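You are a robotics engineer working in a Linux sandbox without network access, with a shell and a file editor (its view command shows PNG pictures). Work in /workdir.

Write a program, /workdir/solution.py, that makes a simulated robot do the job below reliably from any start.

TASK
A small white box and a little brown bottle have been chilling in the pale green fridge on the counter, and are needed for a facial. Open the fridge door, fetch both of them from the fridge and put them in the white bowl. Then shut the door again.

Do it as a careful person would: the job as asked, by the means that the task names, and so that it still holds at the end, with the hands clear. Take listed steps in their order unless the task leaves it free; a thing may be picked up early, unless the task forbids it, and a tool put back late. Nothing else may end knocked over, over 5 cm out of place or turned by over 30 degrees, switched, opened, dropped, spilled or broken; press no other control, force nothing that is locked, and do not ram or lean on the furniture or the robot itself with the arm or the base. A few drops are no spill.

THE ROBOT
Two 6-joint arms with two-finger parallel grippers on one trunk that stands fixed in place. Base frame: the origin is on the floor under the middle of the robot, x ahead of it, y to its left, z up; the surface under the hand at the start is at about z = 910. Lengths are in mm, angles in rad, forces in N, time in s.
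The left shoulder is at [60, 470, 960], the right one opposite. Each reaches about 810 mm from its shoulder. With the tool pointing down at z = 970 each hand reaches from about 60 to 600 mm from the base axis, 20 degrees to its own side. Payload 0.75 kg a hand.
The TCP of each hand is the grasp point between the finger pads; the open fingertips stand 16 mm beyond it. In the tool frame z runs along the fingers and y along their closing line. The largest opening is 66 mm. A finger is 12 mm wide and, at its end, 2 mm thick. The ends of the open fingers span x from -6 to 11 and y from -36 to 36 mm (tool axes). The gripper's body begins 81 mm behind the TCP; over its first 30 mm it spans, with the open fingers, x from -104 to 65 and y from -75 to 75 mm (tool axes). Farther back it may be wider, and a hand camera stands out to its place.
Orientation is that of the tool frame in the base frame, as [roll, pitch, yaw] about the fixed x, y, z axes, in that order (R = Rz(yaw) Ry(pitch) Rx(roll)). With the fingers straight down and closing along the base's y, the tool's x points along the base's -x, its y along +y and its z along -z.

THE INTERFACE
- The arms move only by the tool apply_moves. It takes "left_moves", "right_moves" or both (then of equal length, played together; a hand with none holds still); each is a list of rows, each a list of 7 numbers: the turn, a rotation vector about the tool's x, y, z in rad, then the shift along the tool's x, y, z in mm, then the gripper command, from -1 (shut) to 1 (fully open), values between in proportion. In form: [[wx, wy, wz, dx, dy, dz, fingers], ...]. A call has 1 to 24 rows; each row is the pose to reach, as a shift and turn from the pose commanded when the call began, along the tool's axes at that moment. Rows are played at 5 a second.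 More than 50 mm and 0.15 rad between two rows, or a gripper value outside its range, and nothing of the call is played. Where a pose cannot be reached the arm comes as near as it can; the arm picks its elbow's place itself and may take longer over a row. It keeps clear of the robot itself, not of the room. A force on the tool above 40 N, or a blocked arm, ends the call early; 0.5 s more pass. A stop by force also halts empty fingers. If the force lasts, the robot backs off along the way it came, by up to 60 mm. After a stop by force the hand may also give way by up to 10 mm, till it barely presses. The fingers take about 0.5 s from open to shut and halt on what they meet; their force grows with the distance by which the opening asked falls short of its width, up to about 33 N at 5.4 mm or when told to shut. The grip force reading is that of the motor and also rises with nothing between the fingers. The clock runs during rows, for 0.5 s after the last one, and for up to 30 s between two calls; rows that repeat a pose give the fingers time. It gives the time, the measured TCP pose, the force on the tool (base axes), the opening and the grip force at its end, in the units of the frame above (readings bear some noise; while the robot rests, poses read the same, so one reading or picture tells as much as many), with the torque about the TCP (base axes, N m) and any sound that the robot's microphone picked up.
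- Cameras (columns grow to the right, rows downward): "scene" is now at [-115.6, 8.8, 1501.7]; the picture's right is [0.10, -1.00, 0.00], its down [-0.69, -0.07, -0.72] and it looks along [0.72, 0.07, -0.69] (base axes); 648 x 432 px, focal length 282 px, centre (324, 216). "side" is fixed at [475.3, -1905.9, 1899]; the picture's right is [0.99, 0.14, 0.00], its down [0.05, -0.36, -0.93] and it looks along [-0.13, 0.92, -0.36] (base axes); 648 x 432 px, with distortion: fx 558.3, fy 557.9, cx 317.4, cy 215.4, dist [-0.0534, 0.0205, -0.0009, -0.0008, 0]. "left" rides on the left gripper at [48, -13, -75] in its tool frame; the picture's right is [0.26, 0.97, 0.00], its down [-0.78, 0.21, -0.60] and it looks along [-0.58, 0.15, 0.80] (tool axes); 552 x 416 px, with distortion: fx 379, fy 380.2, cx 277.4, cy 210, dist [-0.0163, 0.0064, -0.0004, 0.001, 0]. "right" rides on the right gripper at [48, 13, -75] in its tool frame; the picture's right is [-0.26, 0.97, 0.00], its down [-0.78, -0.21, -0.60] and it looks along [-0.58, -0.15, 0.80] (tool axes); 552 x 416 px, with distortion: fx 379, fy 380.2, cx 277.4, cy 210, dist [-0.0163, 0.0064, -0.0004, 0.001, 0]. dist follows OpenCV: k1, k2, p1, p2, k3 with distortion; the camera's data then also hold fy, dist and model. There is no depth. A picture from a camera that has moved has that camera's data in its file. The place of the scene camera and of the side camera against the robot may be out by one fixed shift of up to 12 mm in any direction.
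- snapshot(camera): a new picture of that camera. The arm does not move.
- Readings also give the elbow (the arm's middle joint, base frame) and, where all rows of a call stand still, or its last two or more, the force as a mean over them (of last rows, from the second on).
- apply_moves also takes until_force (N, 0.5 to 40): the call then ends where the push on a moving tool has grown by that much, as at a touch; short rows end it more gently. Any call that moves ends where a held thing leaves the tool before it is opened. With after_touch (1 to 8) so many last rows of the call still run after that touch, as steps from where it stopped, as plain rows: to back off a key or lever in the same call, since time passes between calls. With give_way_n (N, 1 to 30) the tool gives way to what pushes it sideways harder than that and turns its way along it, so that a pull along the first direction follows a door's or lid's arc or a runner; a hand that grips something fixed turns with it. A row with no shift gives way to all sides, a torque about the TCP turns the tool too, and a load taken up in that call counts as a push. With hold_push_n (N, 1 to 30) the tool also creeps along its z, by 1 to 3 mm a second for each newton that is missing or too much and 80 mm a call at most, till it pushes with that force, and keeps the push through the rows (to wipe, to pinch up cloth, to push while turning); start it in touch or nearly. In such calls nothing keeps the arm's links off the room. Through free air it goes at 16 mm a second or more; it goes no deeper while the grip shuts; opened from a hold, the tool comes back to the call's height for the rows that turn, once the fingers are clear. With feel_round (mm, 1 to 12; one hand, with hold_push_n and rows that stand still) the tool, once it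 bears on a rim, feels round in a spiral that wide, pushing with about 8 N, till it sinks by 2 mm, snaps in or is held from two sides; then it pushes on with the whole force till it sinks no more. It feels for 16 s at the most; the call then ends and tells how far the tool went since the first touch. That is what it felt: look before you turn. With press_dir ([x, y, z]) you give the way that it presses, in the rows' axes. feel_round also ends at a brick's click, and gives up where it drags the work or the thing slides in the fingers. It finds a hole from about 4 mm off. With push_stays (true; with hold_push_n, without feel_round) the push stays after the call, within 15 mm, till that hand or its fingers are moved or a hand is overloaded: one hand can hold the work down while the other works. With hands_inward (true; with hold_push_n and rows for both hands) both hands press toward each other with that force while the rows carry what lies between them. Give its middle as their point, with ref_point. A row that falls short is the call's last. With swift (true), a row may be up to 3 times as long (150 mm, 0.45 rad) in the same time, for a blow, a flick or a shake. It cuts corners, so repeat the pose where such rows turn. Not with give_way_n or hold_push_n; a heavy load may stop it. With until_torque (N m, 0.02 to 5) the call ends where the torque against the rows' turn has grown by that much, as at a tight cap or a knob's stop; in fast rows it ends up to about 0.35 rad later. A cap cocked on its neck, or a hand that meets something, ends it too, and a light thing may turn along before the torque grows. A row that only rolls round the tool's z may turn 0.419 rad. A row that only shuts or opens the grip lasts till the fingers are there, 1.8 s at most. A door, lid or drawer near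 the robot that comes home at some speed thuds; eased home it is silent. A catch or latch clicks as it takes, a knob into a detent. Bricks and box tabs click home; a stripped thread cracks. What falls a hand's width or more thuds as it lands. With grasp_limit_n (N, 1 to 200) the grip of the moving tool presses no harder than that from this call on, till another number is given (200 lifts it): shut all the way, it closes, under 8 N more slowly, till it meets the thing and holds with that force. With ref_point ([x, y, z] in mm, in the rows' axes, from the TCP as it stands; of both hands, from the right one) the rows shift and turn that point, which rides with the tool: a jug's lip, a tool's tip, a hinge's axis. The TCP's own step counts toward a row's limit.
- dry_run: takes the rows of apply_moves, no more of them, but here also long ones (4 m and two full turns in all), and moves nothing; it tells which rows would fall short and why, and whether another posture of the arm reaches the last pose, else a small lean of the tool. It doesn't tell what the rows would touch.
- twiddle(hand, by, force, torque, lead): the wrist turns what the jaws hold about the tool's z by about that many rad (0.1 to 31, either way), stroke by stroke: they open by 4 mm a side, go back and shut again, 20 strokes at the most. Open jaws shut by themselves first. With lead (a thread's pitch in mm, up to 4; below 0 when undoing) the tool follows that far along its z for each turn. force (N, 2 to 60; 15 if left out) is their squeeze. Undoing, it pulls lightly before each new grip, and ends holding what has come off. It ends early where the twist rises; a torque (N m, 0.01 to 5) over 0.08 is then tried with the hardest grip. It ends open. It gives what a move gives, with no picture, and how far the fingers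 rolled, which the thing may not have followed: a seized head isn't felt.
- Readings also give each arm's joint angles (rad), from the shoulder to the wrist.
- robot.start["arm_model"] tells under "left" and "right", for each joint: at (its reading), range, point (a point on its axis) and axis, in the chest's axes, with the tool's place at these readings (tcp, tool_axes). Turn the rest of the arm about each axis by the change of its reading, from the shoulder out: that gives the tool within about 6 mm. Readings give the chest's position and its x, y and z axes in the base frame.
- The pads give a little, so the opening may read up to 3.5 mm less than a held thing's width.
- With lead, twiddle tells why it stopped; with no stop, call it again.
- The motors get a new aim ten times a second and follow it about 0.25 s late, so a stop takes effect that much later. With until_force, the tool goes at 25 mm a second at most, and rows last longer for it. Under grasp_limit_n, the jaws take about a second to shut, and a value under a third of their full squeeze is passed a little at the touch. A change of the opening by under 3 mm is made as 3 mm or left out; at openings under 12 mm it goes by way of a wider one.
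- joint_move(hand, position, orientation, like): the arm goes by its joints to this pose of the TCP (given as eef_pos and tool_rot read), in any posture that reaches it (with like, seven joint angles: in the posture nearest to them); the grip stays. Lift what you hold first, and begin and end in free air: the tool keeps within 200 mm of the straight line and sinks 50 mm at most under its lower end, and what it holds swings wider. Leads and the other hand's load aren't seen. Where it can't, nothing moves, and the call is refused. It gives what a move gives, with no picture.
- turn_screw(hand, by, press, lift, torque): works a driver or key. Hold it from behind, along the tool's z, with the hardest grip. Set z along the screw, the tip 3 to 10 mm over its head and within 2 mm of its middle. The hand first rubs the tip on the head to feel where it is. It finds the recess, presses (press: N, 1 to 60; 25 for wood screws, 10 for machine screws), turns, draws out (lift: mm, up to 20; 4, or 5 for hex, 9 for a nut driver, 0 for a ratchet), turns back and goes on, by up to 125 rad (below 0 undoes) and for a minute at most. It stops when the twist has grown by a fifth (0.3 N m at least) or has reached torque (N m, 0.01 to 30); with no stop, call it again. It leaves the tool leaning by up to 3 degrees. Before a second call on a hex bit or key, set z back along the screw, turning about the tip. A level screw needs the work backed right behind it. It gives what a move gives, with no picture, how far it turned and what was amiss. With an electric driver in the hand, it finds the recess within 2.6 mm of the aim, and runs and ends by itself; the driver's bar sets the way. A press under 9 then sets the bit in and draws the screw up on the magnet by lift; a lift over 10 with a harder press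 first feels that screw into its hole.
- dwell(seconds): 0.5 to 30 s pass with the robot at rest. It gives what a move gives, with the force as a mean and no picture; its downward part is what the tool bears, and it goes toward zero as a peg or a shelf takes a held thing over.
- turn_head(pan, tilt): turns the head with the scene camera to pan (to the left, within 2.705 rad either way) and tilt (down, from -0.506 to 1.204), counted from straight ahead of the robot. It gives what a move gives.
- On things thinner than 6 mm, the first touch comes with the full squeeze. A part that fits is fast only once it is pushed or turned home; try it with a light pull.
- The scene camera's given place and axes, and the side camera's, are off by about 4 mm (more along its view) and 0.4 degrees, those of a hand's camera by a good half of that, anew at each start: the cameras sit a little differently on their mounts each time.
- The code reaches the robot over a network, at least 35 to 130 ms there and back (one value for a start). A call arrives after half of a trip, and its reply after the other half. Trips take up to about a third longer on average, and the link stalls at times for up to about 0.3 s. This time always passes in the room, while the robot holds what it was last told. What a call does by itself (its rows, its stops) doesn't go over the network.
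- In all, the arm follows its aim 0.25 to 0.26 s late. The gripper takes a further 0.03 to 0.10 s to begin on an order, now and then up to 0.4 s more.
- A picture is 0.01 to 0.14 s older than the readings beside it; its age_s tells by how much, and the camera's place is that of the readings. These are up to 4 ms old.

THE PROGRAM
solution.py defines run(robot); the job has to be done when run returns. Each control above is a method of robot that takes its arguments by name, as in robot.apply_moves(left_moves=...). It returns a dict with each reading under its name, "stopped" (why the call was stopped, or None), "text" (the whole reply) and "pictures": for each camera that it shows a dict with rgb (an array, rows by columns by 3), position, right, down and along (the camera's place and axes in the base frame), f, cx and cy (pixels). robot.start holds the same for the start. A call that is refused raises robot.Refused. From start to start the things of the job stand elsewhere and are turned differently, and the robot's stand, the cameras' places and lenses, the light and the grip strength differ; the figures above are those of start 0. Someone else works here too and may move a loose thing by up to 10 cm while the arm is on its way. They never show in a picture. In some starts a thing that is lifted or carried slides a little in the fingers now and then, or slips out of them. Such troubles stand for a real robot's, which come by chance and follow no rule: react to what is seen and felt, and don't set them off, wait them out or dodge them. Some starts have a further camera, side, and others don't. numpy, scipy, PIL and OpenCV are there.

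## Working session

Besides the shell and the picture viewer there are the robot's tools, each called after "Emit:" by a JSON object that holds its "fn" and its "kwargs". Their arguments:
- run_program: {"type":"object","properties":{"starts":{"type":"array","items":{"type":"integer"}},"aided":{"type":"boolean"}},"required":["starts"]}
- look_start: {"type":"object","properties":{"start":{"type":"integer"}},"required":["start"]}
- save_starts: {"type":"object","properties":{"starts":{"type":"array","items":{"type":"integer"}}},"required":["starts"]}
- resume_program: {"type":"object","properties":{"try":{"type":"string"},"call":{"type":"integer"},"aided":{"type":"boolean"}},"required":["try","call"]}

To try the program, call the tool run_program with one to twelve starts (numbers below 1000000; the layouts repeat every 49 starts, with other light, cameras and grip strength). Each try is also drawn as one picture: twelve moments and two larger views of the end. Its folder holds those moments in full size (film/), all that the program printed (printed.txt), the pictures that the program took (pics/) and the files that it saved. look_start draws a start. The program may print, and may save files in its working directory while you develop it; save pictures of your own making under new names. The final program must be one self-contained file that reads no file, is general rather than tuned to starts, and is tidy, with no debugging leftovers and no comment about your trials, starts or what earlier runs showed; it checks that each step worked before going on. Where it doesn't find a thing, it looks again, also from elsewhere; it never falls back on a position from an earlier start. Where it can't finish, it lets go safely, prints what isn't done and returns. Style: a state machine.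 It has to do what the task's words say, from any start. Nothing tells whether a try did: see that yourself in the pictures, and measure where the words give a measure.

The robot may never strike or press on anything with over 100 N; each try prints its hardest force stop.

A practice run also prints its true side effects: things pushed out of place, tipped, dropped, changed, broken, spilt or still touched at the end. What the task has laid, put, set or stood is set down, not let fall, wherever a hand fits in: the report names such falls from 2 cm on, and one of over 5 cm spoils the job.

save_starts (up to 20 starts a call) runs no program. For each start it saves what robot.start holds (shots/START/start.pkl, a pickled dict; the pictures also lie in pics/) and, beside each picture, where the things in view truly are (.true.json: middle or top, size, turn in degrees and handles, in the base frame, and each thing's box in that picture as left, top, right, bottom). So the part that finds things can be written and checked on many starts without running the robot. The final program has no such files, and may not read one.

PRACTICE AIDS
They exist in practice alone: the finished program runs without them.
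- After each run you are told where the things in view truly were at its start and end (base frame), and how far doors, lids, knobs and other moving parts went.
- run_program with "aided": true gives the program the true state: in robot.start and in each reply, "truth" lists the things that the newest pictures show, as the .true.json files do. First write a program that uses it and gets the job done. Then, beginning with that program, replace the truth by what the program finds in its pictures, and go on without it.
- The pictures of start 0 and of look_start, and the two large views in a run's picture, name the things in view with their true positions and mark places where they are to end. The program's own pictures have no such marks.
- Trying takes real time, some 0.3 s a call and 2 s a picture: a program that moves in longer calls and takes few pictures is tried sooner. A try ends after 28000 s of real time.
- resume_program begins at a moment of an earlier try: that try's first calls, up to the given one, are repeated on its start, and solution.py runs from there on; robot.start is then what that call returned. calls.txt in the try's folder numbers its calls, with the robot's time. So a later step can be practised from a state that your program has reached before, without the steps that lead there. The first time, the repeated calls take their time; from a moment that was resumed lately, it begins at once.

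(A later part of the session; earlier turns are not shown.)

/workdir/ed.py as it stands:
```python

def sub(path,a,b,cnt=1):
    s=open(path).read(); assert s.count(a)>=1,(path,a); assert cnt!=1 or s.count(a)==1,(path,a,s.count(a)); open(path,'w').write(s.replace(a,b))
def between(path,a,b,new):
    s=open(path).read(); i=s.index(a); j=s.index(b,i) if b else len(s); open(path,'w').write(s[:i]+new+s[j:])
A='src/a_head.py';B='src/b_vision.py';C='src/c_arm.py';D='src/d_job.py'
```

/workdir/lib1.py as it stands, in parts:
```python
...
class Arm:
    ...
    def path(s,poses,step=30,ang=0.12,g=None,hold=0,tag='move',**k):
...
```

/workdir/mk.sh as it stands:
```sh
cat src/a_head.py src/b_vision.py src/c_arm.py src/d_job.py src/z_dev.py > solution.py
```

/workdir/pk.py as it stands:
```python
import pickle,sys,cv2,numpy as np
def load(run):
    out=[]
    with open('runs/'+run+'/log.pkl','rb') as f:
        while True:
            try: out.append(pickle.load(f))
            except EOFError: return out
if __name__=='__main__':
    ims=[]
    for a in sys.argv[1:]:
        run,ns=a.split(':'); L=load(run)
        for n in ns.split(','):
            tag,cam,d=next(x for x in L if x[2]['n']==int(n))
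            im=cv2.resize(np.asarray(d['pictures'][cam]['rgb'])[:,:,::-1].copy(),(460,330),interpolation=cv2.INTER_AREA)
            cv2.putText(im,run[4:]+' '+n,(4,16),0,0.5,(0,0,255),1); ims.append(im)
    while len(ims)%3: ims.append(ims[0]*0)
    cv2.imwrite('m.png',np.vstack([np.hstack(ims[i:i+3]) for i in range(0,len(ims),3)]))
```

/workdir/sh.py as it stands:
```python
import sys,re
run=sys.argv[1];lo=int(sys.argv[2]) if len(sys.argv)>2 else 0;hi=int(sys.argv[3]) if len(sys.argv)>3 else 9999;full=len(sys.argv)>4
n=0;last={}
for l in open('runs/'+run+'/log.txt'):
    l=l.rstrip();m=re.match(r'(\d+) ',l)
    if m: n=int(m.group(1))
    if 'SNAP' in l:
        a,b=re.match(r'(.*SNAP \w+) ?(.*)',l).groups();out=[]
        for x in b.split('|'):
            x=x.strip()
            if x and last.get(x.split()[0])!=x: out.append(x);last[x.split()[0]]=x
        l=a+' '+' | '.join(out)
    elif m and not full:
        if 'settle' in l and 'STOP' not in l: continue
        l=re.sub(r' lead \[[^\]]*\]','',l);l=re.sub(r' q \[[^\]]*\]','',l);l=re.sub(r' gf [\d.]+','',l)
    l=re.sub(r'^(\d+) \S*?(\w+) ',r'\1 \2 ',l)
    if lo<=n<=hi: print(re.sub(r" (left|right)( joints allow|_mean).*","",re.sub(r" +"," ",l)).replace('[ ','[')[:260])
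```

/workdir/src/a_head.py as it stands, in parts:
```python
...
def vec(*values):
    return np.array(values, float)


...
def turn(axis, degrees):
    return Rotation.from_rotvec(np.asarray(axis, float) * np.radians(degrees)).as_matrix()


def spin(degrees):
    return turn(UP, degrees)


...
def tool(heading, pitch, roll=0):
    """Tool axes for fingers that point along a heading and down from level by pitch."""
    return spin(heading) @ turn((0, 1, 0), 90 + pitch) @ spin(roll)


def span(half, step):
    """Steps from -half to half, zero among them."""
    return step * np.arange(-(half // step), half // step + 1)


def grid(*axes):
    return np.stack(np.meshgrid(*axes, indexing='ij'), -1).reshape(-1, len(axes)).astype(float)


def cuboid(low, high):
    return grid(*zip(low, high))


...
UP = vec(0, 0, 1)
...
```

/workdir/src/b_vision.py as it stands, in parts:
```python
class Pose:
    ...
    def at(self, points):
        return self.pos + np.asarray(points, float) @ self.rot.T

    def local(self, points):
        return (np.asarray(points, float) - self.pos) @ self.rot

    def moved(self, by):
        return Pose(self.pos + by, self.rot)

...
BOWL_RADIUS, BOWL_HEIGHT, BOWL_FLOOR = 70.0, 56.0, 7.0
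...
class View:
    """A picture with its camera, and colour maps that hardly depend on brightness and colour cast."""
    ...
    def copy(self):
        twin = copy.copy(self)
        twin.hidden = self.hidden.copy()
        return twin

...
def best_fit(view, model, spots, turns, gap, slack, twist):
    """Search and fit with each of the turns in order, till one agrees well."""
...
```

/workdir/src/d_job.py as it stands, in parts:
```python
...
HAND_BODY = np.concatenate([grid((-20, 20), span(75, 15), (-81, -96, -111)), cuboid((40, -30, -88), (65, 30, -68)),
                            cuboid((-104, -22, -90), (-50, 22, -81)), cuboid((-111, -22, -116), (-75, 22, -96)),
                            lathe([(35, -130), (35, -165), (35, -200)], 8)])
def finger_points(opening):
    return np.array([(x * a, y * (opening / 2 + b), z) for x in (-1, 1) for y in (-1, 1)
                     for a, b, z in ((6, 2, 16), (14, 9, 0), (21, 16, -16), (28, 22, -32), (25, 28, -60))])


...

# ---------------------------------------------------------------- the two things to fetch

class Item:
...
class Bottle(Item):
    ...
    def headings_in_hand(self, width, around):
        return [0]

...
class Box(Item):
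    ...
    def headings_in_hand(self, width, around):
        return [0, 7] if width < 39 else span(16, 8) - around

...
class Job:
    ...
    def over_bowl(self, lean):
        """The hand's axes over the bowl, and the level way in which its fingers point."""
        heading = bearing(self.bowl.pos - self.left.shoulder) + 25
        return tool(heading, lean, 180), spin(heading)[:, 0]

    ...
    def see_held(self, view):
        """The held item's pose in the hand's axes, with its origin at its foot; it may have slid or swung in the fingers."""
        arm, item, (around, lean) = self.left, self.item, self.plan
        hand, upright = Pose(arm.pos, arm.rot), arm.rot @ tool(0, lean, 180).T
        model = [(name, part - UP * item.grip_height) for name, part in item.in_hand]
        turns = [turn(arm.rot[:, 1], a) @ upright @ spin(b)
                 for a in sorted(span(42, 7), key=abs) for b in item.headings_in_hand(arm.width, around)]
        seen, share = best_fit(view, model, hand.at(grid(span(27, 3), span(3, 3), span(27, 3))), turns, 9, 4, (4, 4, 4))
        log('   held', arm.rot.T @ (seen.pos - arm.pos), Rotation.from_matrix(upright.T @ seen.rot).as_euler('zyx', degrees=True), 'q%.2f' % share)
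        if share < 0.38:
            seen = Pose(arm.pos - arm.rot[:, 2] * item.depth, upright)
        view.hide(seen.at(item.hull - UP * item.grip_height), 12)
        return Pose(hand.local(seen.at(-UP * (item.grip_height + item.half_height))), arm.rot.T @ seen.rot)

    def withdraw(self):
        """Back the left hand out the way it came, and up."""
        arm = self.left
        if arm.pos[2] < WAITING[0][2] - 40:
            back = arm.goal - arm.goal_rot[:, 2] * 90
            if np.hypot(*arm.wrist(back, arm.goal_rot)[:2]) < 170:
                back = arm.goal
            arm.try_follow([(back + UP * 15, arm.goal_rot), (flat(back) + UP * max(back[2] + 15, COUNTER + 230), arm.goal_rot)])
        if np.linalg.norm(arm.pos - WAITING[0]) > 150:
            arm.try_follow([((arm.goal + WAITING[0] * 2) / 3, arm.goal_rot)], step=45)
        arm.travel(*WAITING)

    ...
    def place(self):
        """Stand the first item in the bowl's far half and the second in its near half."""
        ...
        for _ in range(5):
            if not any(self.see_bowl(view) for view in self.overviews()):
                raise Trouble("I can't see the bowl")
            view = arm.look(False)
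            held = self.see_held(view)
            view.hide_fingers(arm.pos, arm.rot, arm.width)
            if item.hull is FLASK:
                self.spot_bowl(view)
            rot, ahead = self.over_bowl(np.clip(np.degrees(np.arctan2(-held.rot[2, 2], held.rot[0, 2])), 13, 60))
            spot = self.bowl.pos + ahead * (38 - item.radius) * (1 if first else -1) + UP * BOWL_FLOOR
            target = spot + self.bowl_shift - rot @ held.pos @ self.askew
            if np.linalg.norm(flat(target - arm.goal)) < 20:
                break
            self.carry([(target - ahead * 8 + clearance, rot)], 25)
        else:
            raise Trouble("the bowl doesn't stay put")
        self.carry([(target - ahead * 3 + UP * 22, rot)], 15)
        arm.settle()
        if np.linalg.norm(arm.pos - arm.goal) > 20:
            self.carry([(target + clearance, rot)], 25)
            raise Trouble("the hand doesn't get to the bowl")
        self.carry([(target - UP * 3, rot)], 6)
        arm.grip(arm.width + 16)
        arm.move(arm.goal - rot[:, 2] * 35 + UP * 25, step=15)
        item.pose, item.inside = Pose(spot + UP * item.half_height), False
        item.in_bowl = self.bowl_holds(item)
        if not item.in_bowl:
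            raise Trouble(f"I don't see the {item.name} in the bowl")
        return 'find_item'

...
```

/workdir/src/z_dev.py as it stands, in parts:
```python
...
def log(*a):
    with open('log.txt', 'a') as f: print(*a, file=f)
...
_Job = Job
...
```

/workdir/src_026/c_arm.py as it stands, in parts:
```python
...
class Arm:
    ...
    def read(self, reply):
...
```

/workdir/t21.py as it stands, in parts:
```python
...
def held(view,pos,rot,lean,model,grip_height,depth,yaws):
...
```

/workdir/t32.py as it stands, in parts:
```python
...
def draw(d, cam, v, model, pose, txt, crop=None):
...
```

View /workdir/m.png

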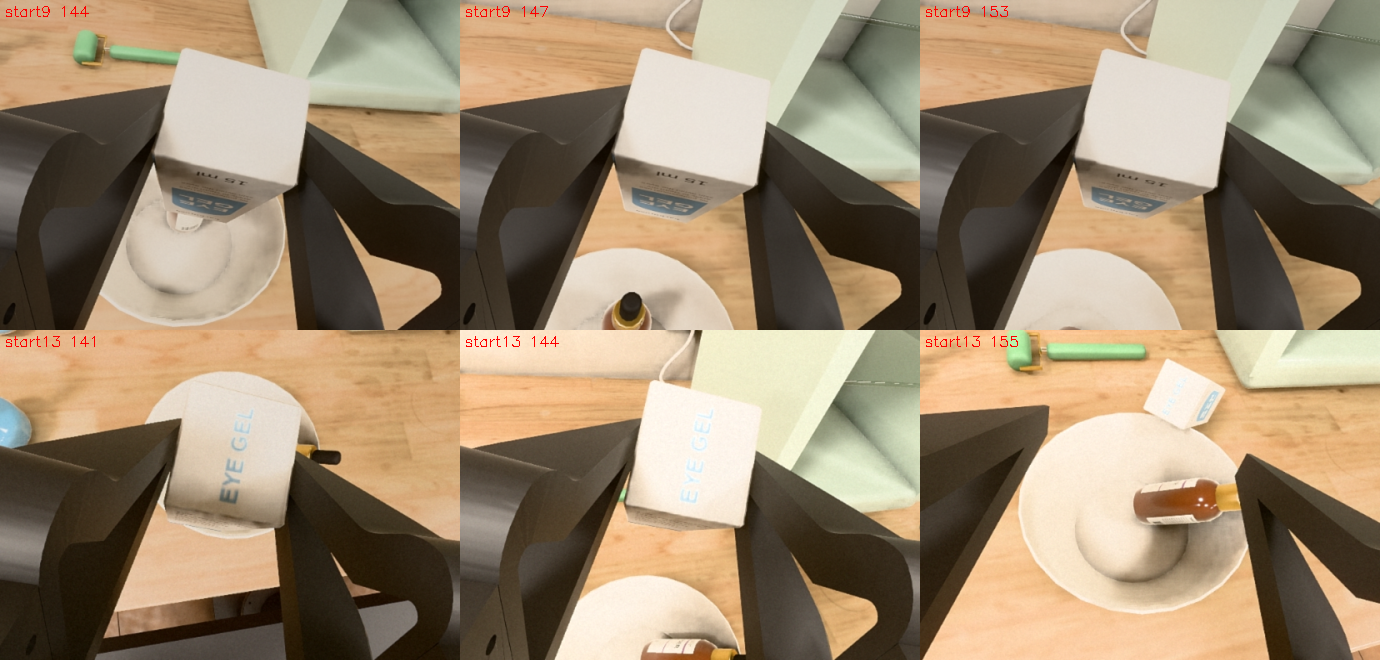

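```bash
cd /workdir && cat > t37.py <<'EOF'
from t32 import *
import types
def cases(pattern):
    for d0 in sorted(glob.glob('runs/' + pattern)):
        run = d0[5:]
        try: L = load(run); txt = open(d0 + '/log.txt').read().splitlines()
        except Exception: continue
        plan = None; plans = {}
        for l in txt:
            m = re.match(r'\s+plan (\w+) merit \S+ (\S+) (\S+)', l)
            if m: plan = (m[1], float(m[2]), float(m[3]))
            m = re.match(r'(\d+) \S*place.look SNAP', l)
            if m: plans[int(m[1])] = plan
        for tag, cam, d in L:
            if d['n'] in plans and plans[d['n']]: yield run, d, plans[d['n']]
def fake(d, plan):
    p, r, w, q = d['arms']['left']
    j = types.SimpleNamespace(left=types.SimpleNamespace(pos=p, rot=r, width=w), item=Bottle() if plan[0] == 'bottle' else Box(), plan=plan[1:])
    j.item.pose = Pose(p)
    return j
S.log = lambda *a: None
if __name__ == '__main__':
    ims = []
    for a in sys.argv[1:]:
        run, ns = a.split(':')
        for r, d, plan in cases(run):
            if str(d['n']) not in ns.split(','): continue
            j = fake(d, plan); v = View(d['pictures']['left']); held = S._Job.see_held(j, v.copy())
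            hand = Pose(j.left.pos, j.left.rot); rot = hand.rot @ held.rot
            pose = Pose(hand.at(held.pos) + rot[:, 2] * j.item.half_height, rot)
            print(r, d['n'], plan, pose.pos, d['TR'][plan[0]]['centre'], round(pose.lean), d['TR'][plan[0]].get('tilt'))
            ims.append(cv2.resize(draw(d, 'left', v, j.item.in_hand, pose, r[4:] + ' %d' % d['n']), (690, 520), interpolation=cv2.INTER_AREA))
    while len(ims) % 2: ims.append(ims[0] * 0)
    cv2.imwrite('m.png', np.vstack([np.hstack(ims[i:i + 2]) for i in range(0, len(ims), 2)]))
EOF
python3 t37.py 025_start9:144,147 025_start13:141,144
```

```text
025_start9 144 ('box', 170.0, 20.0) [ 280.6  257.3 1045.6] [348.0, 245.0, 1058.0] 18 162
025_start9 147 ('box', 170.0, 20.0) [ 418.3  230.6 1073.1] [420.0, 230.0, 1077.0] 24 155
025_start13 141 ('box', 30.0, 45.0) [ 236.9  268.2 1072.3] [304.0, 250.0, 1066.0] 42 5
025_start13 144 ('box', 30.0, 45.0) [ 332.1  251.1 1085.5] [390.0, 215.0, 1112.0] 14 33
```

View /workdir/m.png

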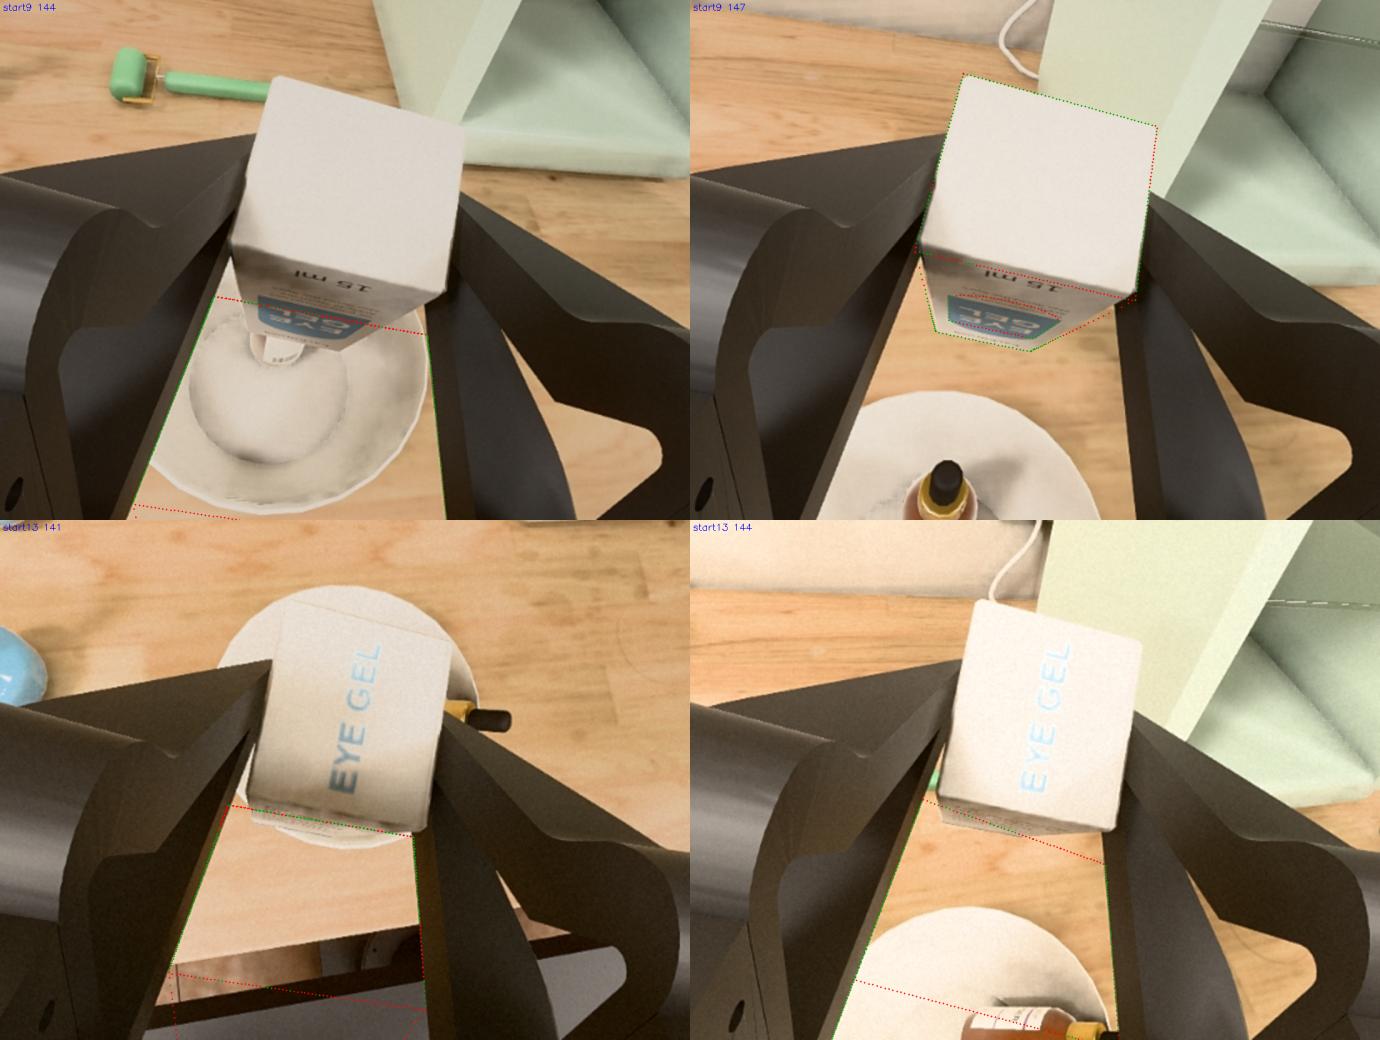

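```bash
cd /workdir && cat > /tmp/e.py <<'EOF'
import sys; sys.path.insert(0,'/workdir')
from ed import *
sub(D,"""        turns = [turn(arm.rot[:, 1], a) @ upright @ spin(b)
                 for a in sorted(span(42, 7), key=abs) for b in item.headings_in_hand(arm.width, around)]
        seen, share = best_fit(view, model, hand.at(grid(span(27, 3), span(3, 3), span(27, 3))), turns, 9, 4, (4, 4, 4))
""","""        turns = [arm.rot @ tool(0, lean + a, 180).T @ spin(b) for a in sorted(span(70, 7), key=abs) if -25 < lean + a < 95
                 for b in item.headings_in_hand(arm.width, around)]
        between_pads = hand.at(grid(np.arange(-18, 28, 3), span(3, 3), np.arange(-18, 28, 3)))
        seen, share = best_fit(view, model, between_pads, turns, 9, 4, (4, 4, 4))
""")
EOF
python3 /tmp/e.py && sh mk.sh && cat > t38.py <<'EOF'
from t37 import *
lines = []
S.log = lambda *a: lines.append(a)
seen = Counter()
for pat in sys.argv[1:]:
  for r, d, plan in cases(pat):
    if plan[0] not in d['TR']: continue
    seen[r, plan] += 1
    if seen[r, plan] > 2: continue
    j = fake(d, plan); v = View(d['pictures']['left']); held = S._Job.see_held(j, v.copy())
    hand = Pose(j.left.pos, j.left.rot); rot = hand.rot @ held.rot
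    pose = Pose(hand.at(held.pos) + rot[:, 2] * j.item.half_height, rot); t = d['TR'][plan[0]]; tl = t.get('tilt') or 0
    e = pose.pos - t['centre']; et = pose.lean - min(tl, 180 - tl)
    print('BAD' if np.linalg.norm(e) > 24 or abs(et) > 12 or float(lines[-1][-1][1:]) < .38 else 'ok ', r, d['n'], plan, e, round(et), tl, *lines[-1][1:], flush=True)
EOF
(timeout 560 python3 t38.py '025_*' '030_*' > /tmp/o1 &); timeout 560 python3 t38.py '024_*' '027_*' > /tmp/o2; sleep 15; cat /tmp/o1 /tmp/o2 | cut -c1-3 | sort | uniq -c; grep -h "BAD\|start9 14\|start13 14" /tmp/o1 /tmp/o2
```

```text
      7 BAD
    107 ok 
BAD 025_start12 104 ('bottle', -25.0, 30.0) [-18.8 -20.8   3.5] 2 35 [-4.7  2.6  2.9] [ 2.6 52.4 -0.5] q0.50
BAD 025_start12 283 ('box', -25.0, 15.0) [-14.1 -23.1   5.6] 2 5 [-3.7  0.6 -7.5] [41.6 -7.1 -0.7] q0.76
BAD 025_start12 286 ('box', -25.0, 15.0) [-11.9 -21.1   7.1] -1 2 [-3.   1.9 -5.5] [41.9 -6.9 -0.9] q0.67
ok  025_start13 141 ('box', 30.0, 45.0) [  6.7   0.7 -17.4] 1 5 [-4.8  0.1 22.3] [ 2.7 -6.1  2.2] q0.47
ok  025_start13 144 ('box', 30.0, 45.0) [ 15.7   6.1 -11.5] 0 33 [-3.8 -0.5 22. ] [ 0.7 -1.8  1.9] q0.63
BAD 025_start14 71 ('bottle', -15.0, 32.5) [-14.6 -16.7   9.8] 3 2 [ 1.3  1.8 -8.9] [ 0.9 -3.2  3.4] q0.50
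ok  025_start9 144 ('box', 170.0, 20.0) [-1.5 -0.6 -4.8] 2 162 [-1.1 -1.1  8.6] [ -1.7 -20.2  -0.7] q0.65
ok  025_start9 147 ('box', 170.0, 20.0) [-1.7  0.6 -3.9] -1 155 [-0.3 -1.3  7.9] [ -2.1 -17.8  -1.6] q0.69
BAD 024_start11 141 ('box', 0.0, 70.0) [-30.6   9.9 -53.5] -57 111 [-17.8   0.5  -3.5] [ -0.1 -11.5   4.4] q0.48
BAD 024_start11 144 ('box', 0.0, 70.0) [-13.7   9.3 -54.4] -25 121 [-16.2   0.2  -5. ] [  5.2 -24.5   0.1] q0.39
BAD 027_start110 113 ('box', -20.0, 15.0) [-12.4 -17.3  11.6] 2 2 [ 0.1 -1.  -6.9] [ 7.3 -4.1 -1.6] q0.68
```

```bash
cd /workdir && cp -r src src_030 && cat > /tmp/e.py <<'EOF'
import sys; sys.path.insert(0,'/workdir')
from ed import *
sub(D,"""                            cuboid((-104, -22, -90), (-50, 22, -81)), cuboid(""","""                            grid(np.linspace(-104, -50, 7), span(22, 22), (-90, -81)), cuboid(""")
sub(D,"""# ---------------------------------------------------------------- the two things to fetch
""","""def height_over_bowl(points):
    \"\"\"How far points, given from the bowl's foot, could sink before one meets the bowl or the counter.\"\"\"
    surface = np.interp(np.linalg.norm(points[:, :2], axis=1), (42, 50, 60, 67, 73, 80), (BOWL_FLOOR, 14, 31, BOWL_HEIGHT, BOWL_HEIGHT, 0))
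    return (points[:, 2] - surface).min()


# ---------------------------------------------------------------- the two things to fetch
""")
sub(D,"""        \"\"\"The held item's pose in the hand's axes, with its origin at its foot; it may have slid or swung in the fingers.\"\"\"""","""        \"\"\"The held item's pose in the hand's axes; it may have slid or swung in the fingers.\"\"\"""")
sub(D,"hand.local(seen.at(-UP * (item.grip_height + item.half_height)))","hand.local(seen.at(-UP * item.grip_height))")
sub(D,"""    def withdraw(self):""","""    def plan_rest(self, held, offset):
        \"\"\"How to rest the held item this far beyond the bowl's middle, as upright as the hand has room for.

        Gives the fingers' lean, the hand's place and the item's pose, both from the bowl's foot.
        \"\"\"
        item, plans = self.item, []
        hand = np.r_[finger_points(self.left.width), HAND_BODY]
        for lean in np.arange(13, 80, 1.5):
            rot, ahead = self.over_bowl(lean)
            rot = self.askew.T @ rot
            pose = Pose(vec(0, 0, 0), rot @ held.rot)
            pose = pose.moved(ahead * offset * np.clip(1.3 - pose.lean / 30, 0, 1))
            pose = pose.moved(-UP * height_over_bowl(pose.at(item.hull)))
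            pos = pose.pos - rot @ held.pos
            plans.append((min(height_over_bowl(Pose(pos, rot).at(hand)), 6) - 0.2 * pose.lean, lean, pos, pose))
        log('   rest', *[(round(p[0], 1), p[1], p[2], round(p[3].lean)) for p in [max(plans, key=lambda plan: plan[0])]])
        return max(plans, key=lambda plan: plan[0])[1:]

    def withdraw(self):""")
sub(D,"""            rot, ahead = self.over_bowl(np.clip(np.degrees(np.arctan2(-held.rot[2, 2], held.rot[0, 2])), 13, 60))
            spot = self.bowl.pos + ahead * (38 - item.radius) * (1 if first else -1) + UP * BOWL_FLOOR
            target = spot + self.bowl_shift - rot @ held.pos @ self.askew
""","""            lean, pos, at_rest = self.plan_rest(held, (38 - item.radius) * (1 if first else -1))
            rot, ahead = self.over_bowl(lean)
            target = self.bowl.pos + self.bowl_shift + pos
""")
sub(D,"item.pose, item.inside = Pose(spot + UP * item.half_height), False","item.pose, item.inside = at_rest.moved(self.bowl.pos), False")
EOF
python3 /tmp/e.py && sh mk.sh && cat > t39.py <<'EOF'
from t37 import *
import pickle
class R: pass
r0 = R(); r0.start = pickle.load(open(sorted(glob.glob('shots/*/start.pkl'))[0], 'rb'))
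job = S._Job(r0); job.bowl = Pose(vec(400, 200, 910))
S.log = lambda *a: None
for item, off, w in ((job.items[0], 23, 11.5), (job.items[1], -16, 36)):
    job.item = item; job.left.width = w
    for le in (-25, -10, 0, 10, 15, 20, 25, 30, 45, 70, 90):
        out = []
        for slide in (0, 12):
            up = tool(0, le, 180).T
            held = Pose(vec(0, 0, -item.depth) + up[:, 2] * (slide - item.grip_height), up)
            lean, pos, pose = job.plan_rest(held, off)
            rot, ahead = job.over_bowl(lean)
            out.append('lean %4.1f tilt %2.0f tcp %3.0f %3.0f mid %3.0f %3.0f room %3.0f' % (lean, pose.lean, pos @ ahead, pos[2], pose.pos @ ahead, pose.pos[2], height_over_bowl(Pose(pos, rot).at(np.r_[finger_points(w), HAND_BODY]))))
        print(item.name, le, ' | '.join(out))
EOF
python3 t39.py
```

```text
bottle -25 lean 31.0 tilt 56 tcp  20  55 mid   0  45 room   8 | lean 35.5 tilt 60 tcp  10  45 mid   0  43 room   7
bottle -10 lean 23.5 tilt 34 tcp  18  70 mid   4  54 room   6 | lean 29.5 tilt 40 tcp   8  57 mid   0  52 room   7
bottle 0 lean 26.5 tilt 27 tcp  21  72 mid  10  55 room  11 | lean 28.0 tilt 28 tcp  15  61 mid   8  55 room   7
bottle 10 lean 28.0 tilt 18 tcp  25  74 mid  16  56 room  12 | lean 29.5 tilt 19 tcp  20  62 mid  15  56 room  12
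bottle 15 lean 29.5 tilt 14 tcp  27  74 mid  19  56 room   7 | lean 32.5 tilt 18 tcp  22  62 mid  16  56 room  12
bottle 20 lean 29.5 tilt  9 tcp  29  74 mid  23  55 room   7 | lean 32.5 tilt 13 tcp  25  62 mid  20  56 room   8
bottle 25 lean 29.5 tilt  5 tcp  27  73 mid  23  54 room   6 | lean 35.5 tilt 10 tcp  26  62 mid  22  55 room  12
bottle 30 lean 29.5 tilt  0 tcp  25  73 mid  23  54 room  13 | lean 32.5 tilt  2 tcp  26  61 mid  23  54 room   6
bottle 45 lean 44.5 tilt  0 tcp  25  72 mid  23  54 room  37 | lean 44.5 tilt  0 tcp  25  60 mid  23  54 room  25
bottle 70 lean 70.0 tilt  0 tcp  24  71 mid  23  53 room  47 | lean 70.0 tilt  0 tcp  24  59 mid  23  53 room  35
bottle 90 lean 79.0 tilt 11 tcp  18  73 mid  21  55 room  49 | lean 79.0 tilt 11 tcp  20  61 mid  21  55 room  37
box -25 lean 46.0 tilt 71 tcp  36  51 mid   0  44 room   6 | lean 38.5 tilt 63 tcp  24  52 mid   0  46 room   7
box -10 lean 14.5 tilt 25 tcp  12  90 mid  -8  61 room   7 | lean 20.5 tilt 31 tcp  12  77 mid  -5  60 room   6
box 0 lean 13.0 tilt 13 tcp  -0  93 mid -14  62 room   6 | lean 19.0 tilt 19 tcp   2  80 mid -11  62 room   7
box 10 lean 13.0 tilt  3 tcp  -8  92 mid -16  60 room   6 | lean 19.0 tilt  9 tcp  -7  81 mid -16  61 room   7
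box 15 lean 14.5 tilt  1 tcp -10  92 mid -16  60 room   8 | lean 19.0 tilt  4 tcp  -9  80 mid -16  60 room   6
box 20 lean 20.5 tilt  0 tcp -10  91 mid -16  60 room  21 | lean 20.5 tilt  0 tcp -10  79 mid -16  60 room   9
box 25 lean 25.0 tilt  0 tcp -11  90 mid -16  60 room  29 | lean 25.0 tilt  0 tcp -11  78 mid -16  60 room  17
box 30 lean 29.5 tilt  0 tcp -11  90 mid -16  60 room  29 | lean 29.5 tilt  0 tcp -11  78 mid -16  60 room  17
box 45 lean 44.5 tilt  0 tcp -12  89 mid -16  60 room  35 | lean 44.5 tilt  0 tcp -12  77 mid -16  60 room  23
box 70 lean 70.0 tilt  0 tcp -14  87 mid -16  59 room  59 | lean 70.0 tilt  0 tcp -14  75 mid -16  59 room  47
box 90 lean 79.0 tilt 11 tcp -20  89 mid -15  62 room  59 | lean 79.0 tilt 11 tcp -18  77 mid -15  62 room  53
```

```bash
cd /workdir && cat > x7.py <<'EOF'

class Job(Job):
    def place(self):
        arm = self.left; orig = arm.try_follow
        def traced(*a, **k):
            r = orig(*a, **k)
            if self.item.name == 'box' and arm.pos[2] < 1050 and self.bowl.pos[1] < 160: self.robot.snapshot(camera='left'); self.robot.snapshot(camera='scene')
            return r
        arm.try_follow = traced
        try: return _Job.place(self)
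        finally: del arm.try_follow
EOF
sh mk.sh && cat x7.py >> solution.py && python3 -c "import solution"
```

```text
(no output)
```

Emit:
{"fn": "run_program", "kwargs": {"starts": [142,138,127,108], "aided": true}}

```text
start 142: the program ran to its end; ended at 188 s after 167 calls; force stops 6, the hardest at 40 N; side effects: none; picture: runs/031_start142/film.png
truly, at the start (base frame, mm): skincare fridge door middle [513.0, -99.0, 1070.0], turned to 0.0 degrees (shut 0.0, open 115.0); manicure soak bowl middle [376.0, 141.0, 938.0], turned -4.0 degrees; coconut oil bottle middle [480.0, 460.0, 979.0], turned -90.0 degrees; almond oil bottle middle [480.0, 560.0, 979.0], turned -90.0 degrees; cooling globe middle [450.0, 360.0, 972.0], turned 90.0 degrees; teal wax pot middle [450.0, 680.0, 954.0], turned 90.0 degrees; cooling globe middle [570.0, 360.0, 972.0], turned 90.0 degrees; massage oil warmer power switch middle [676.0, 505.0, 945.0], turned to -10.0 degrees (shut -10.0, open 10.0); jade roller stone middle [600.0, 245.0, 921.0], turned to 1.6 degrees (shut 0.0, open 360.0)
truly, at the end (base frame, mm): skincare fridge door middle [511.0, -96.0, 1070.0], turned to 0.0 degrees (shut 0.0, open 115.0); lavender oil bottle middle [406.0, 139.0, 960.0], turned 95.0 degrees; manicure soak bowl middle [378.0, 141.0, 938.0], turned -5.0 degrees; eye gel box middle [364.0, 146.0, 966.0], turned 114.0 degrees; coconut oil bottle middle [480.0, 460.0, 979.0], turned -90.0 degrees; cooling globe middle [450.0, 360.0, 972.0], turned 90.0 degrees; almond oil bottle middle [480.0, 560.0, 979.0], turned -90.0 degrees; teal wax pot middle [450.0, 680.0, 954.0], turned 90.0 degrees; cooling globe middle [570.0, 360.0, 972.0], turned 90.0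 degrees
truly, parts that move: skincare fridge door turns from 0 (shut) to 115 (open) degrees: 0 at the start, 0 to 96.5 on the way, 0 at the end; massage oil warmer power switch turns from -10 (shut) to 10 (open) degrees: -10 at the start, -10 to -10 on the way, -10 at the end; jade roller stone turns from 0 (shut) to 360 (open) degrees: 1.6 at the start, 1.6 to 1.6 on the way, 1.6 at the end; skincare fridge power switch turns from -10 (shut) to 10 (open) degrees: -10 at the start, -10 to -10 on the way, -10 at the end
Both are in the bowl and the door is shut.

start 138: the program ran to its end; ended at 105 s after 92 calls; force stops 4, the hardest at 40 N; side effects: none; picture: runs/031_start138/film.png
truly, at the start (base frame, mm): skincare fridge door middle [563.0, 51.0, 1070.0], turned to 0.0 degrees (shut 0.0, open 115.0); manicure soak bowl middle [482.0, 227.0, 938.0], turned 106.0 degrees; cooling globe middle [500.0, 510.0, 972.0], turned 90.0 degrees
truly, at the end (base frame, mm): skincare fridge door middle [563.0, 51.0, 1070.0], turned to 0.0 degrees (shut 0.0, open 115.0); manicure soak bowl middle [468.0, 293.0, 938.0], turned 106.0 degrees; cooling globe middle [500.0, 510.0, 972.0], turned 90.0 degrees; coconut oil bottle middle [530.0, 610.0, 979.0], turned -90.0 degrees; almond oil bottle middle [530.0, 710.0, 979.0], turned -90.0 degrees; cooling globe middle [620.0, 510.0, 972.0], turned 90.0 degrees
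truly, parts that move: skincare fridge door turns from 0 (shut) to 115 (open) degrees: 0 at the start, 0 to 0 on the way, 0 at the end; jade roller stone turns from 0 (shut) to 360 (open) degrees: 1.6 at the start, 1.6 to 1.6 on the way, 1.6 at the end
open_door: the left arm was stopped: stopped in row 3 (left hand): the force on the tool passed its limit at 40 N (the readings are from after the stop); the commanded pose is now the measured one
open_door: the left arm was stopped: stopped in row 3 (left hand): the force on the tool passed its limit at 40 N (the readings are from after the stop); the commanded pose is now the measured one
open_door: the left arm was stopped: stopped in row 3 (left hand): the force on the tool passed its limit at 40 N (the readings are from after the stop); the commanded pose is now the measured one
open_door: the left arm was stopped: stopped in row 3 (left hand): the force on the tool passed its limit at 40 N (the readings are from after the stop); the commanded pose is now the measured one
Not done: the bottle is not in the bowl; the box is not in the bowl

start 127: the program ran to its end; ended at 265 s after 222 calls; force stops 0; side effects: lavender oil was dropped, not set down; lavender oil bottle was let fall 7 cm into its place; picture: runs/031_start127/film.png
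truly, at the start (base frame, mm): skincare fridge door middle [513.0, -99.0, 1070.0], turned to 0.0 degrees (shut 0.0, open 115.0); manicure soak bowl middle [405.0, 193.0, 938.0], turned -114.0 degrees; coconut oil bottle middle [480.0, 460.0, 979.0], turned -90.0 degrees; almond oil bottle middle [480.0, 560.0, 979.0], turned -90.0 degrees; cooling globe middle [450.0, 360.0, 972.0], turned 90.0 degrees; teal wax pot middle [450.0, 680.0, 954.0], turned 90.0 degrees; skincare fridge power switch middle [580.0, -239.0, 960.0], turned to -10.0 degrees (shut -10.0, open 10.0); cooling globe middle [570.0, 360.0, 972.0], turned 90.0 degrees; skincare fridge middle [670.0, -100.0, 1065.0], turned -90.0 degrees; massage oil warmer power switch middle [676.0, 505.0, 945.0], turned to -10.0 degrees (shut -10.0, open 10.0); jade roller stone middle [600.0, 245.0, 921.0], turned to 1.6 degrees (shut 0.0, open 360.0)
truly, at the end (base frame, mm): skincare fridge door middle [358.0, -219.0, 1070.0], turned to 96.2 degrees (shut 0.0, open 115.0); lavender oil bottle middle [440.0, -79.0, 924.0], turned -20.0 degrees; manicure soak bowl middle [405.0, 193.0, 938.0], turned -114.0 degrees; eye gel box middle [419.0, 189.0, 966.0], turned 118.0 degrees; coconut oil bottle middle [480.0, 460.0, 979.0], turned -90.0 degrees; cooling globe middle [450.0, 360.0, 972.0], turned 90.0 degrees; almond oil bottle middle [480.0, 560.0, 979.0], turned -90.0 degrees; teal wax pot middle [450.0, 680.0, 954.0], turned 90.0 degrees; cooling globe middle [570.0, 360.0, 972.0], turned 90.0 degrees; skincare fridge power switch middle [571.0, -232.0, 960.0], turned to -10.0 degrees (shut -10.0, open 10.0)
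truly, parts that move: skincare fridge door turns from 0 (shut) to 115 (open) degrees: 0 at the start, 0 to 96.3 on the way, 96.2 at the end; skincare fridge power switch turns from -10 (shut) to 10 (open) degrees: -10 at the start, -10 to -10 on the way, -10 at the end; massage oil warmer power switch turns from -10 (shut) to 10 (open) degrees: -10 at the start, -10 to -10 on the way, -10 at the end; jade roller stone turns from 0 (shut) to 360 (open) degrees: 1.6 at the start, 1.6 to 1.6 on the way, 1.6 at the end
lift: the bottle slipped out of the fingers
pick: the bottle isn't where it seemed to be
search: I can't find the bottle
pick: the bottle isn't where it seemed to be
search: I can't find the bottle
pick: the bottle isn't where it seemed to be
search: I can't find the bottle
Not done: the bottle is not in the bowl; the door may not be shut

start 108: the program ran to its end; ended at 370 s after 281 calls; force stops 4, the hardest at 40 N; side effects: none; picture: runs/031_start108/film.png
truly, at the start (base frame, mm): skincare fridge door middle [463.0, -149.0, 1070.0], turned to 0.0 degrees (shut 0.0, open 115.0); manicure soak bowl middle [345.0, 131.0, 938.0], turned 146.0 degrees; eye gel box middle [500.0, -170.0, 1010.0], turned 90.0 degrees; almond oil bottle middle [430.0, 510.0, 979.0], turned -90.0 degrees; coconut oil bottle middle [430.0, 410.0, 979.0], turned -90.0 degrees; cooling globe middle [400.0, 310.0, 972.0], turned 90.0 degrees; teal wax pot middle [400.0, 630.0, 954.0], turned 90.0 degrees; skincare fridge power switch middle [530.0, -289.0, 960.0], turned to -10.0 degrees (shut -10.0, open 10.0); cooling globe middle [520.0, 310.0, 972.0], turned 90.0 degrees; skincare fridge middle [620.0, -150.0, 1065.0], turned -90.0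 degrees; massage oil warmer power switch middle [626.0, 455.0, 945.0], turned to -10.0 degrees (shut -10.0, open 10.0); massage oil warmer middle [680.0, 450.0, 965.0], turned -90.0 degrees
truly, at the end (base frame, mm): skincare fridge door middle [496.0, -138.0, 1070.0], turned to 0.0 degrees (shut 0.0, open 115.0); lavender oil bottle middle [362.0, 123.0, 961.0], turned 85.0 degrees; manicure soak bowl middle [345.0, 131.0, 938.0], turned 146.0 degrees; eye gel box middle [540.0, -201.0, 1010.0], turned 123.0 degrees; coconut oil bottle middle [430.0, 410.0, 979.0], turned -90.0 degrees; almond oil bottle middle [430.0, 510.0, 979.0], turned -90.0 degrees; cooling globe middle [400.0, 310.0, 972.0], turned 90.0 degrees; teal wax pot middle [400.0, 630.0, 954.0], turned 90.0 degrees; skincare fridge power switch middle [537.0, -287.0, 960.0], turned to -10.0 degrees (shut -10.0, open 10.0); cooling globe middle [520.0, 310.0, 972.0], turned 90.0 degrees
truly, parts that move: skincare fridge door turns from 0 (shut) to 115 (open) degrees: 0 at the start, 0 to 96.7 on the way, 0 at the end; skincare fridge power switch turns from -10 (shut) to 10 (open) degrees: -10 at the start, -10 to -10 on the way, -10 at the end; massage oil warmer power switch turns from -10 (shut) to 10 (open) degrees: -10 at the start, -10 to -10 on the way, -10 at the end; jade roller stone turns from 0 (shut) to 360 (open) degrees: 1.6 at the start, 1.6 to 1.6 on the way, 1.6 at the end
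pick: the left arm was stopped: stopped in row 4 (left hand): the force on the tool passed its limit at 40 N (the readings are from after the stop); the commanded pose is now the measured one
place: the hand doesn't get to the bowl
place: the hand doesn't get to the bowl
place: the hand doesn't get to the bowl
place: the hand doesn't get to the bowl
place: the hand doesn't get to the bowl
put_back: the left arm was stopped: stopped in row 6 (left hand): the force on the tool passed its limit at 40 N (the readings are from after the stop); the commanded pose is now the measured one
pick: the hand has no room to take the box
shut_door: the handle is not between the fingers
Both are in the bowl and the door is shut.
```

```bash
cd /workdir && python3 sh.py 031_start138 9 42 | cut -c1-170; python3 pk.py 031_start138:$(grep "SNAP" runs/031_start138/log.txt | awk '$1>20 && $1<48 {printf "%s,",$1}' | cut -d, -f1-6)
```

```text
9 withdraw l t10 at [360.2 237.1 1127.7] err [1.6 -1.3 -12.3] F [3.3 0.5 -9.6] w 66.0
10 travel l t12 at [283.5 296.1 1192.3] err [3.5 -3.9 -7.7] F [3.9 -0.6 -9.2] w 66.0
== clear_way
 lack 23.9
11 joint_move l t14 at [258.6 450.1 1200.1] err [-21.4 150.1 0.1] F [-7.3 -0.6 -15. ] w 66.0
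12 clear_way l t16 at [394.2 187.4 1065.1] err [-1.5 1.2 -2. ] F [-14.3 14.5 -10.8] w 66.0
13 look SNAP left 
 spot_bowl [-2.7 -4.9 -1.7] [-1.5 -0.4 0. ] q0.89
14 clear_way l t18 at [470.4 261.4 1061.3] err [-2.4 -1.1 -3. ] F [-20.1 10.3 -10.1] w 0.0
15 clear_way l t20 at [471.3 261.7 967.3] err [-1.5 -0.8 3. ] F [2.8 -2.7 8.7] w 0.0
17 clear_way l t23 at [467.2 287.9 948. ] err [-0.4 0. -16.3] F [19.3 -10.8 1.7] w 0.0
18 overview SNAP scene bowl [468, 293, 938] 106.0
 see_bowl [468.9 294.2 910. ] q1.00 s0.58
19 clear_way l t24 at [470.9 275.8 1074.6] err [0.3 2.6 -9.7] F [-13.4 7.4 -11.4] w 0.0
20 travel l t26 at [264.6 448.7 1199.9] err [4.6 -1.3 -0.1] F [6.1 -2. 5.3] w 65.5
21 overview SNAP scene 
 see_bowl [471.3 295. 910. ] q1.00 s0.70
 lack -46.0
== open_door
22 travel l t27 at [263.8 449.7 1199.9] err [3.8 -0.3 -0.1] F [7.2 -3. 4.2] w 65.5
 far look 230 leeway 51
23 sight_handle l t30 at [412.4 357.9 1077.2] err [-1.3 0.7 2.2] F [-5.1 -0.4 1.3] w 65.5
24 look SNAP left 
 handle far [2.3 3.4 1.8] q0.83
25 sight_handle l t32 at [484.2 238.4 1108.7] err [-3.4 2.1 -4.3] F [-14.9 5.2 -4.9] w 65.5
27 look SNAP left 
 handle near [3.3 4.4 2.7] q0.83 shift [3.4 4.1 2.2]
28 sight_handle l t35 at [504.5 206.1 1091.9] err [0.4 0.1 -3.3] F [-15.8 6.7 -3. ] w 65.5
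30 look SNAP left 
 handle near [4. 1.2 2.2] q0.83 shift [2.6 3.6 1.8]
31 take_handle l t37 at [517.5 179.6 1077.1] err [0.8 1.3 -0.2] F [-16.7 7.5 -3.5] w 29.6
32 take_handle l t38 at [523.5 168.2 1070.9] err [-2.9 9.3 6.1] F [-1.5 1.6 3.3] w 27.8 STOP stopped in row 3 (left hand): the force on the tool passed its limit at 40 N 
!! open_door: the left arm was stopped: stopped in row 3 (left hand): the force on the tool passed its limit at 40 N (the readings are from after the stop); the commanded
== regain_door
33 relax l t39 at [523.3 168.2 1071. ] err [-0.2 0. 10.2] F [-2.3 2.6 3.6] w 28.1
34 grip l t40 at [522.3 167.8 1070.8] err [-1.2 -0.4 10. ] F [1.9 2.5 6.4] w 30.4
35 leave_handle l t42 at [476.9 245.1 1173.3] err [3.4 -1.5 -4.4] F [-0.1 -2. -9.8] w 32.0
36 joint_move l t44 at [265.7 447.8 1201.2] err [-207.8 201.2 23.5] F [9.2 -1.5 11. ] w 32.0
37 travel l t45 at [264.5 448.8 1201. ] err [4.5 -1.2 1. ] F [7.3 -1.5 6.9] w 66.0
38 travel r t46 at [259.8 -450.1 1202.5] err [-0.2 -0.1 2.5] F [-0.2 0.2 0.2] w 66.0
39 overview SNAP scene 
 see_door [547.9 -83.8 910.2] -0.3 q0.71 free [547.6 -83.7 910. ] -0.5 q0.71
 see_bowl [471.3 295.1 910. ] q1.00 s0.70
== clear_way
 lack -46.0
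== open_door
40 travel l t47 at [264.3 448.9 1200.8] err [4.3 -1.1 0.8] F [6.3 -1. 5.6] w 66.0
 far look 230 leeway 52
41 sight_handle l t50 at [420.3 368.1 1072.6] err [-2.3 0. -2.4] F [-11.6 -3.7 -6.3] w 66.0
42 look SNAP left 
 handle far [2.1 3.7 1.1] q0.86
```

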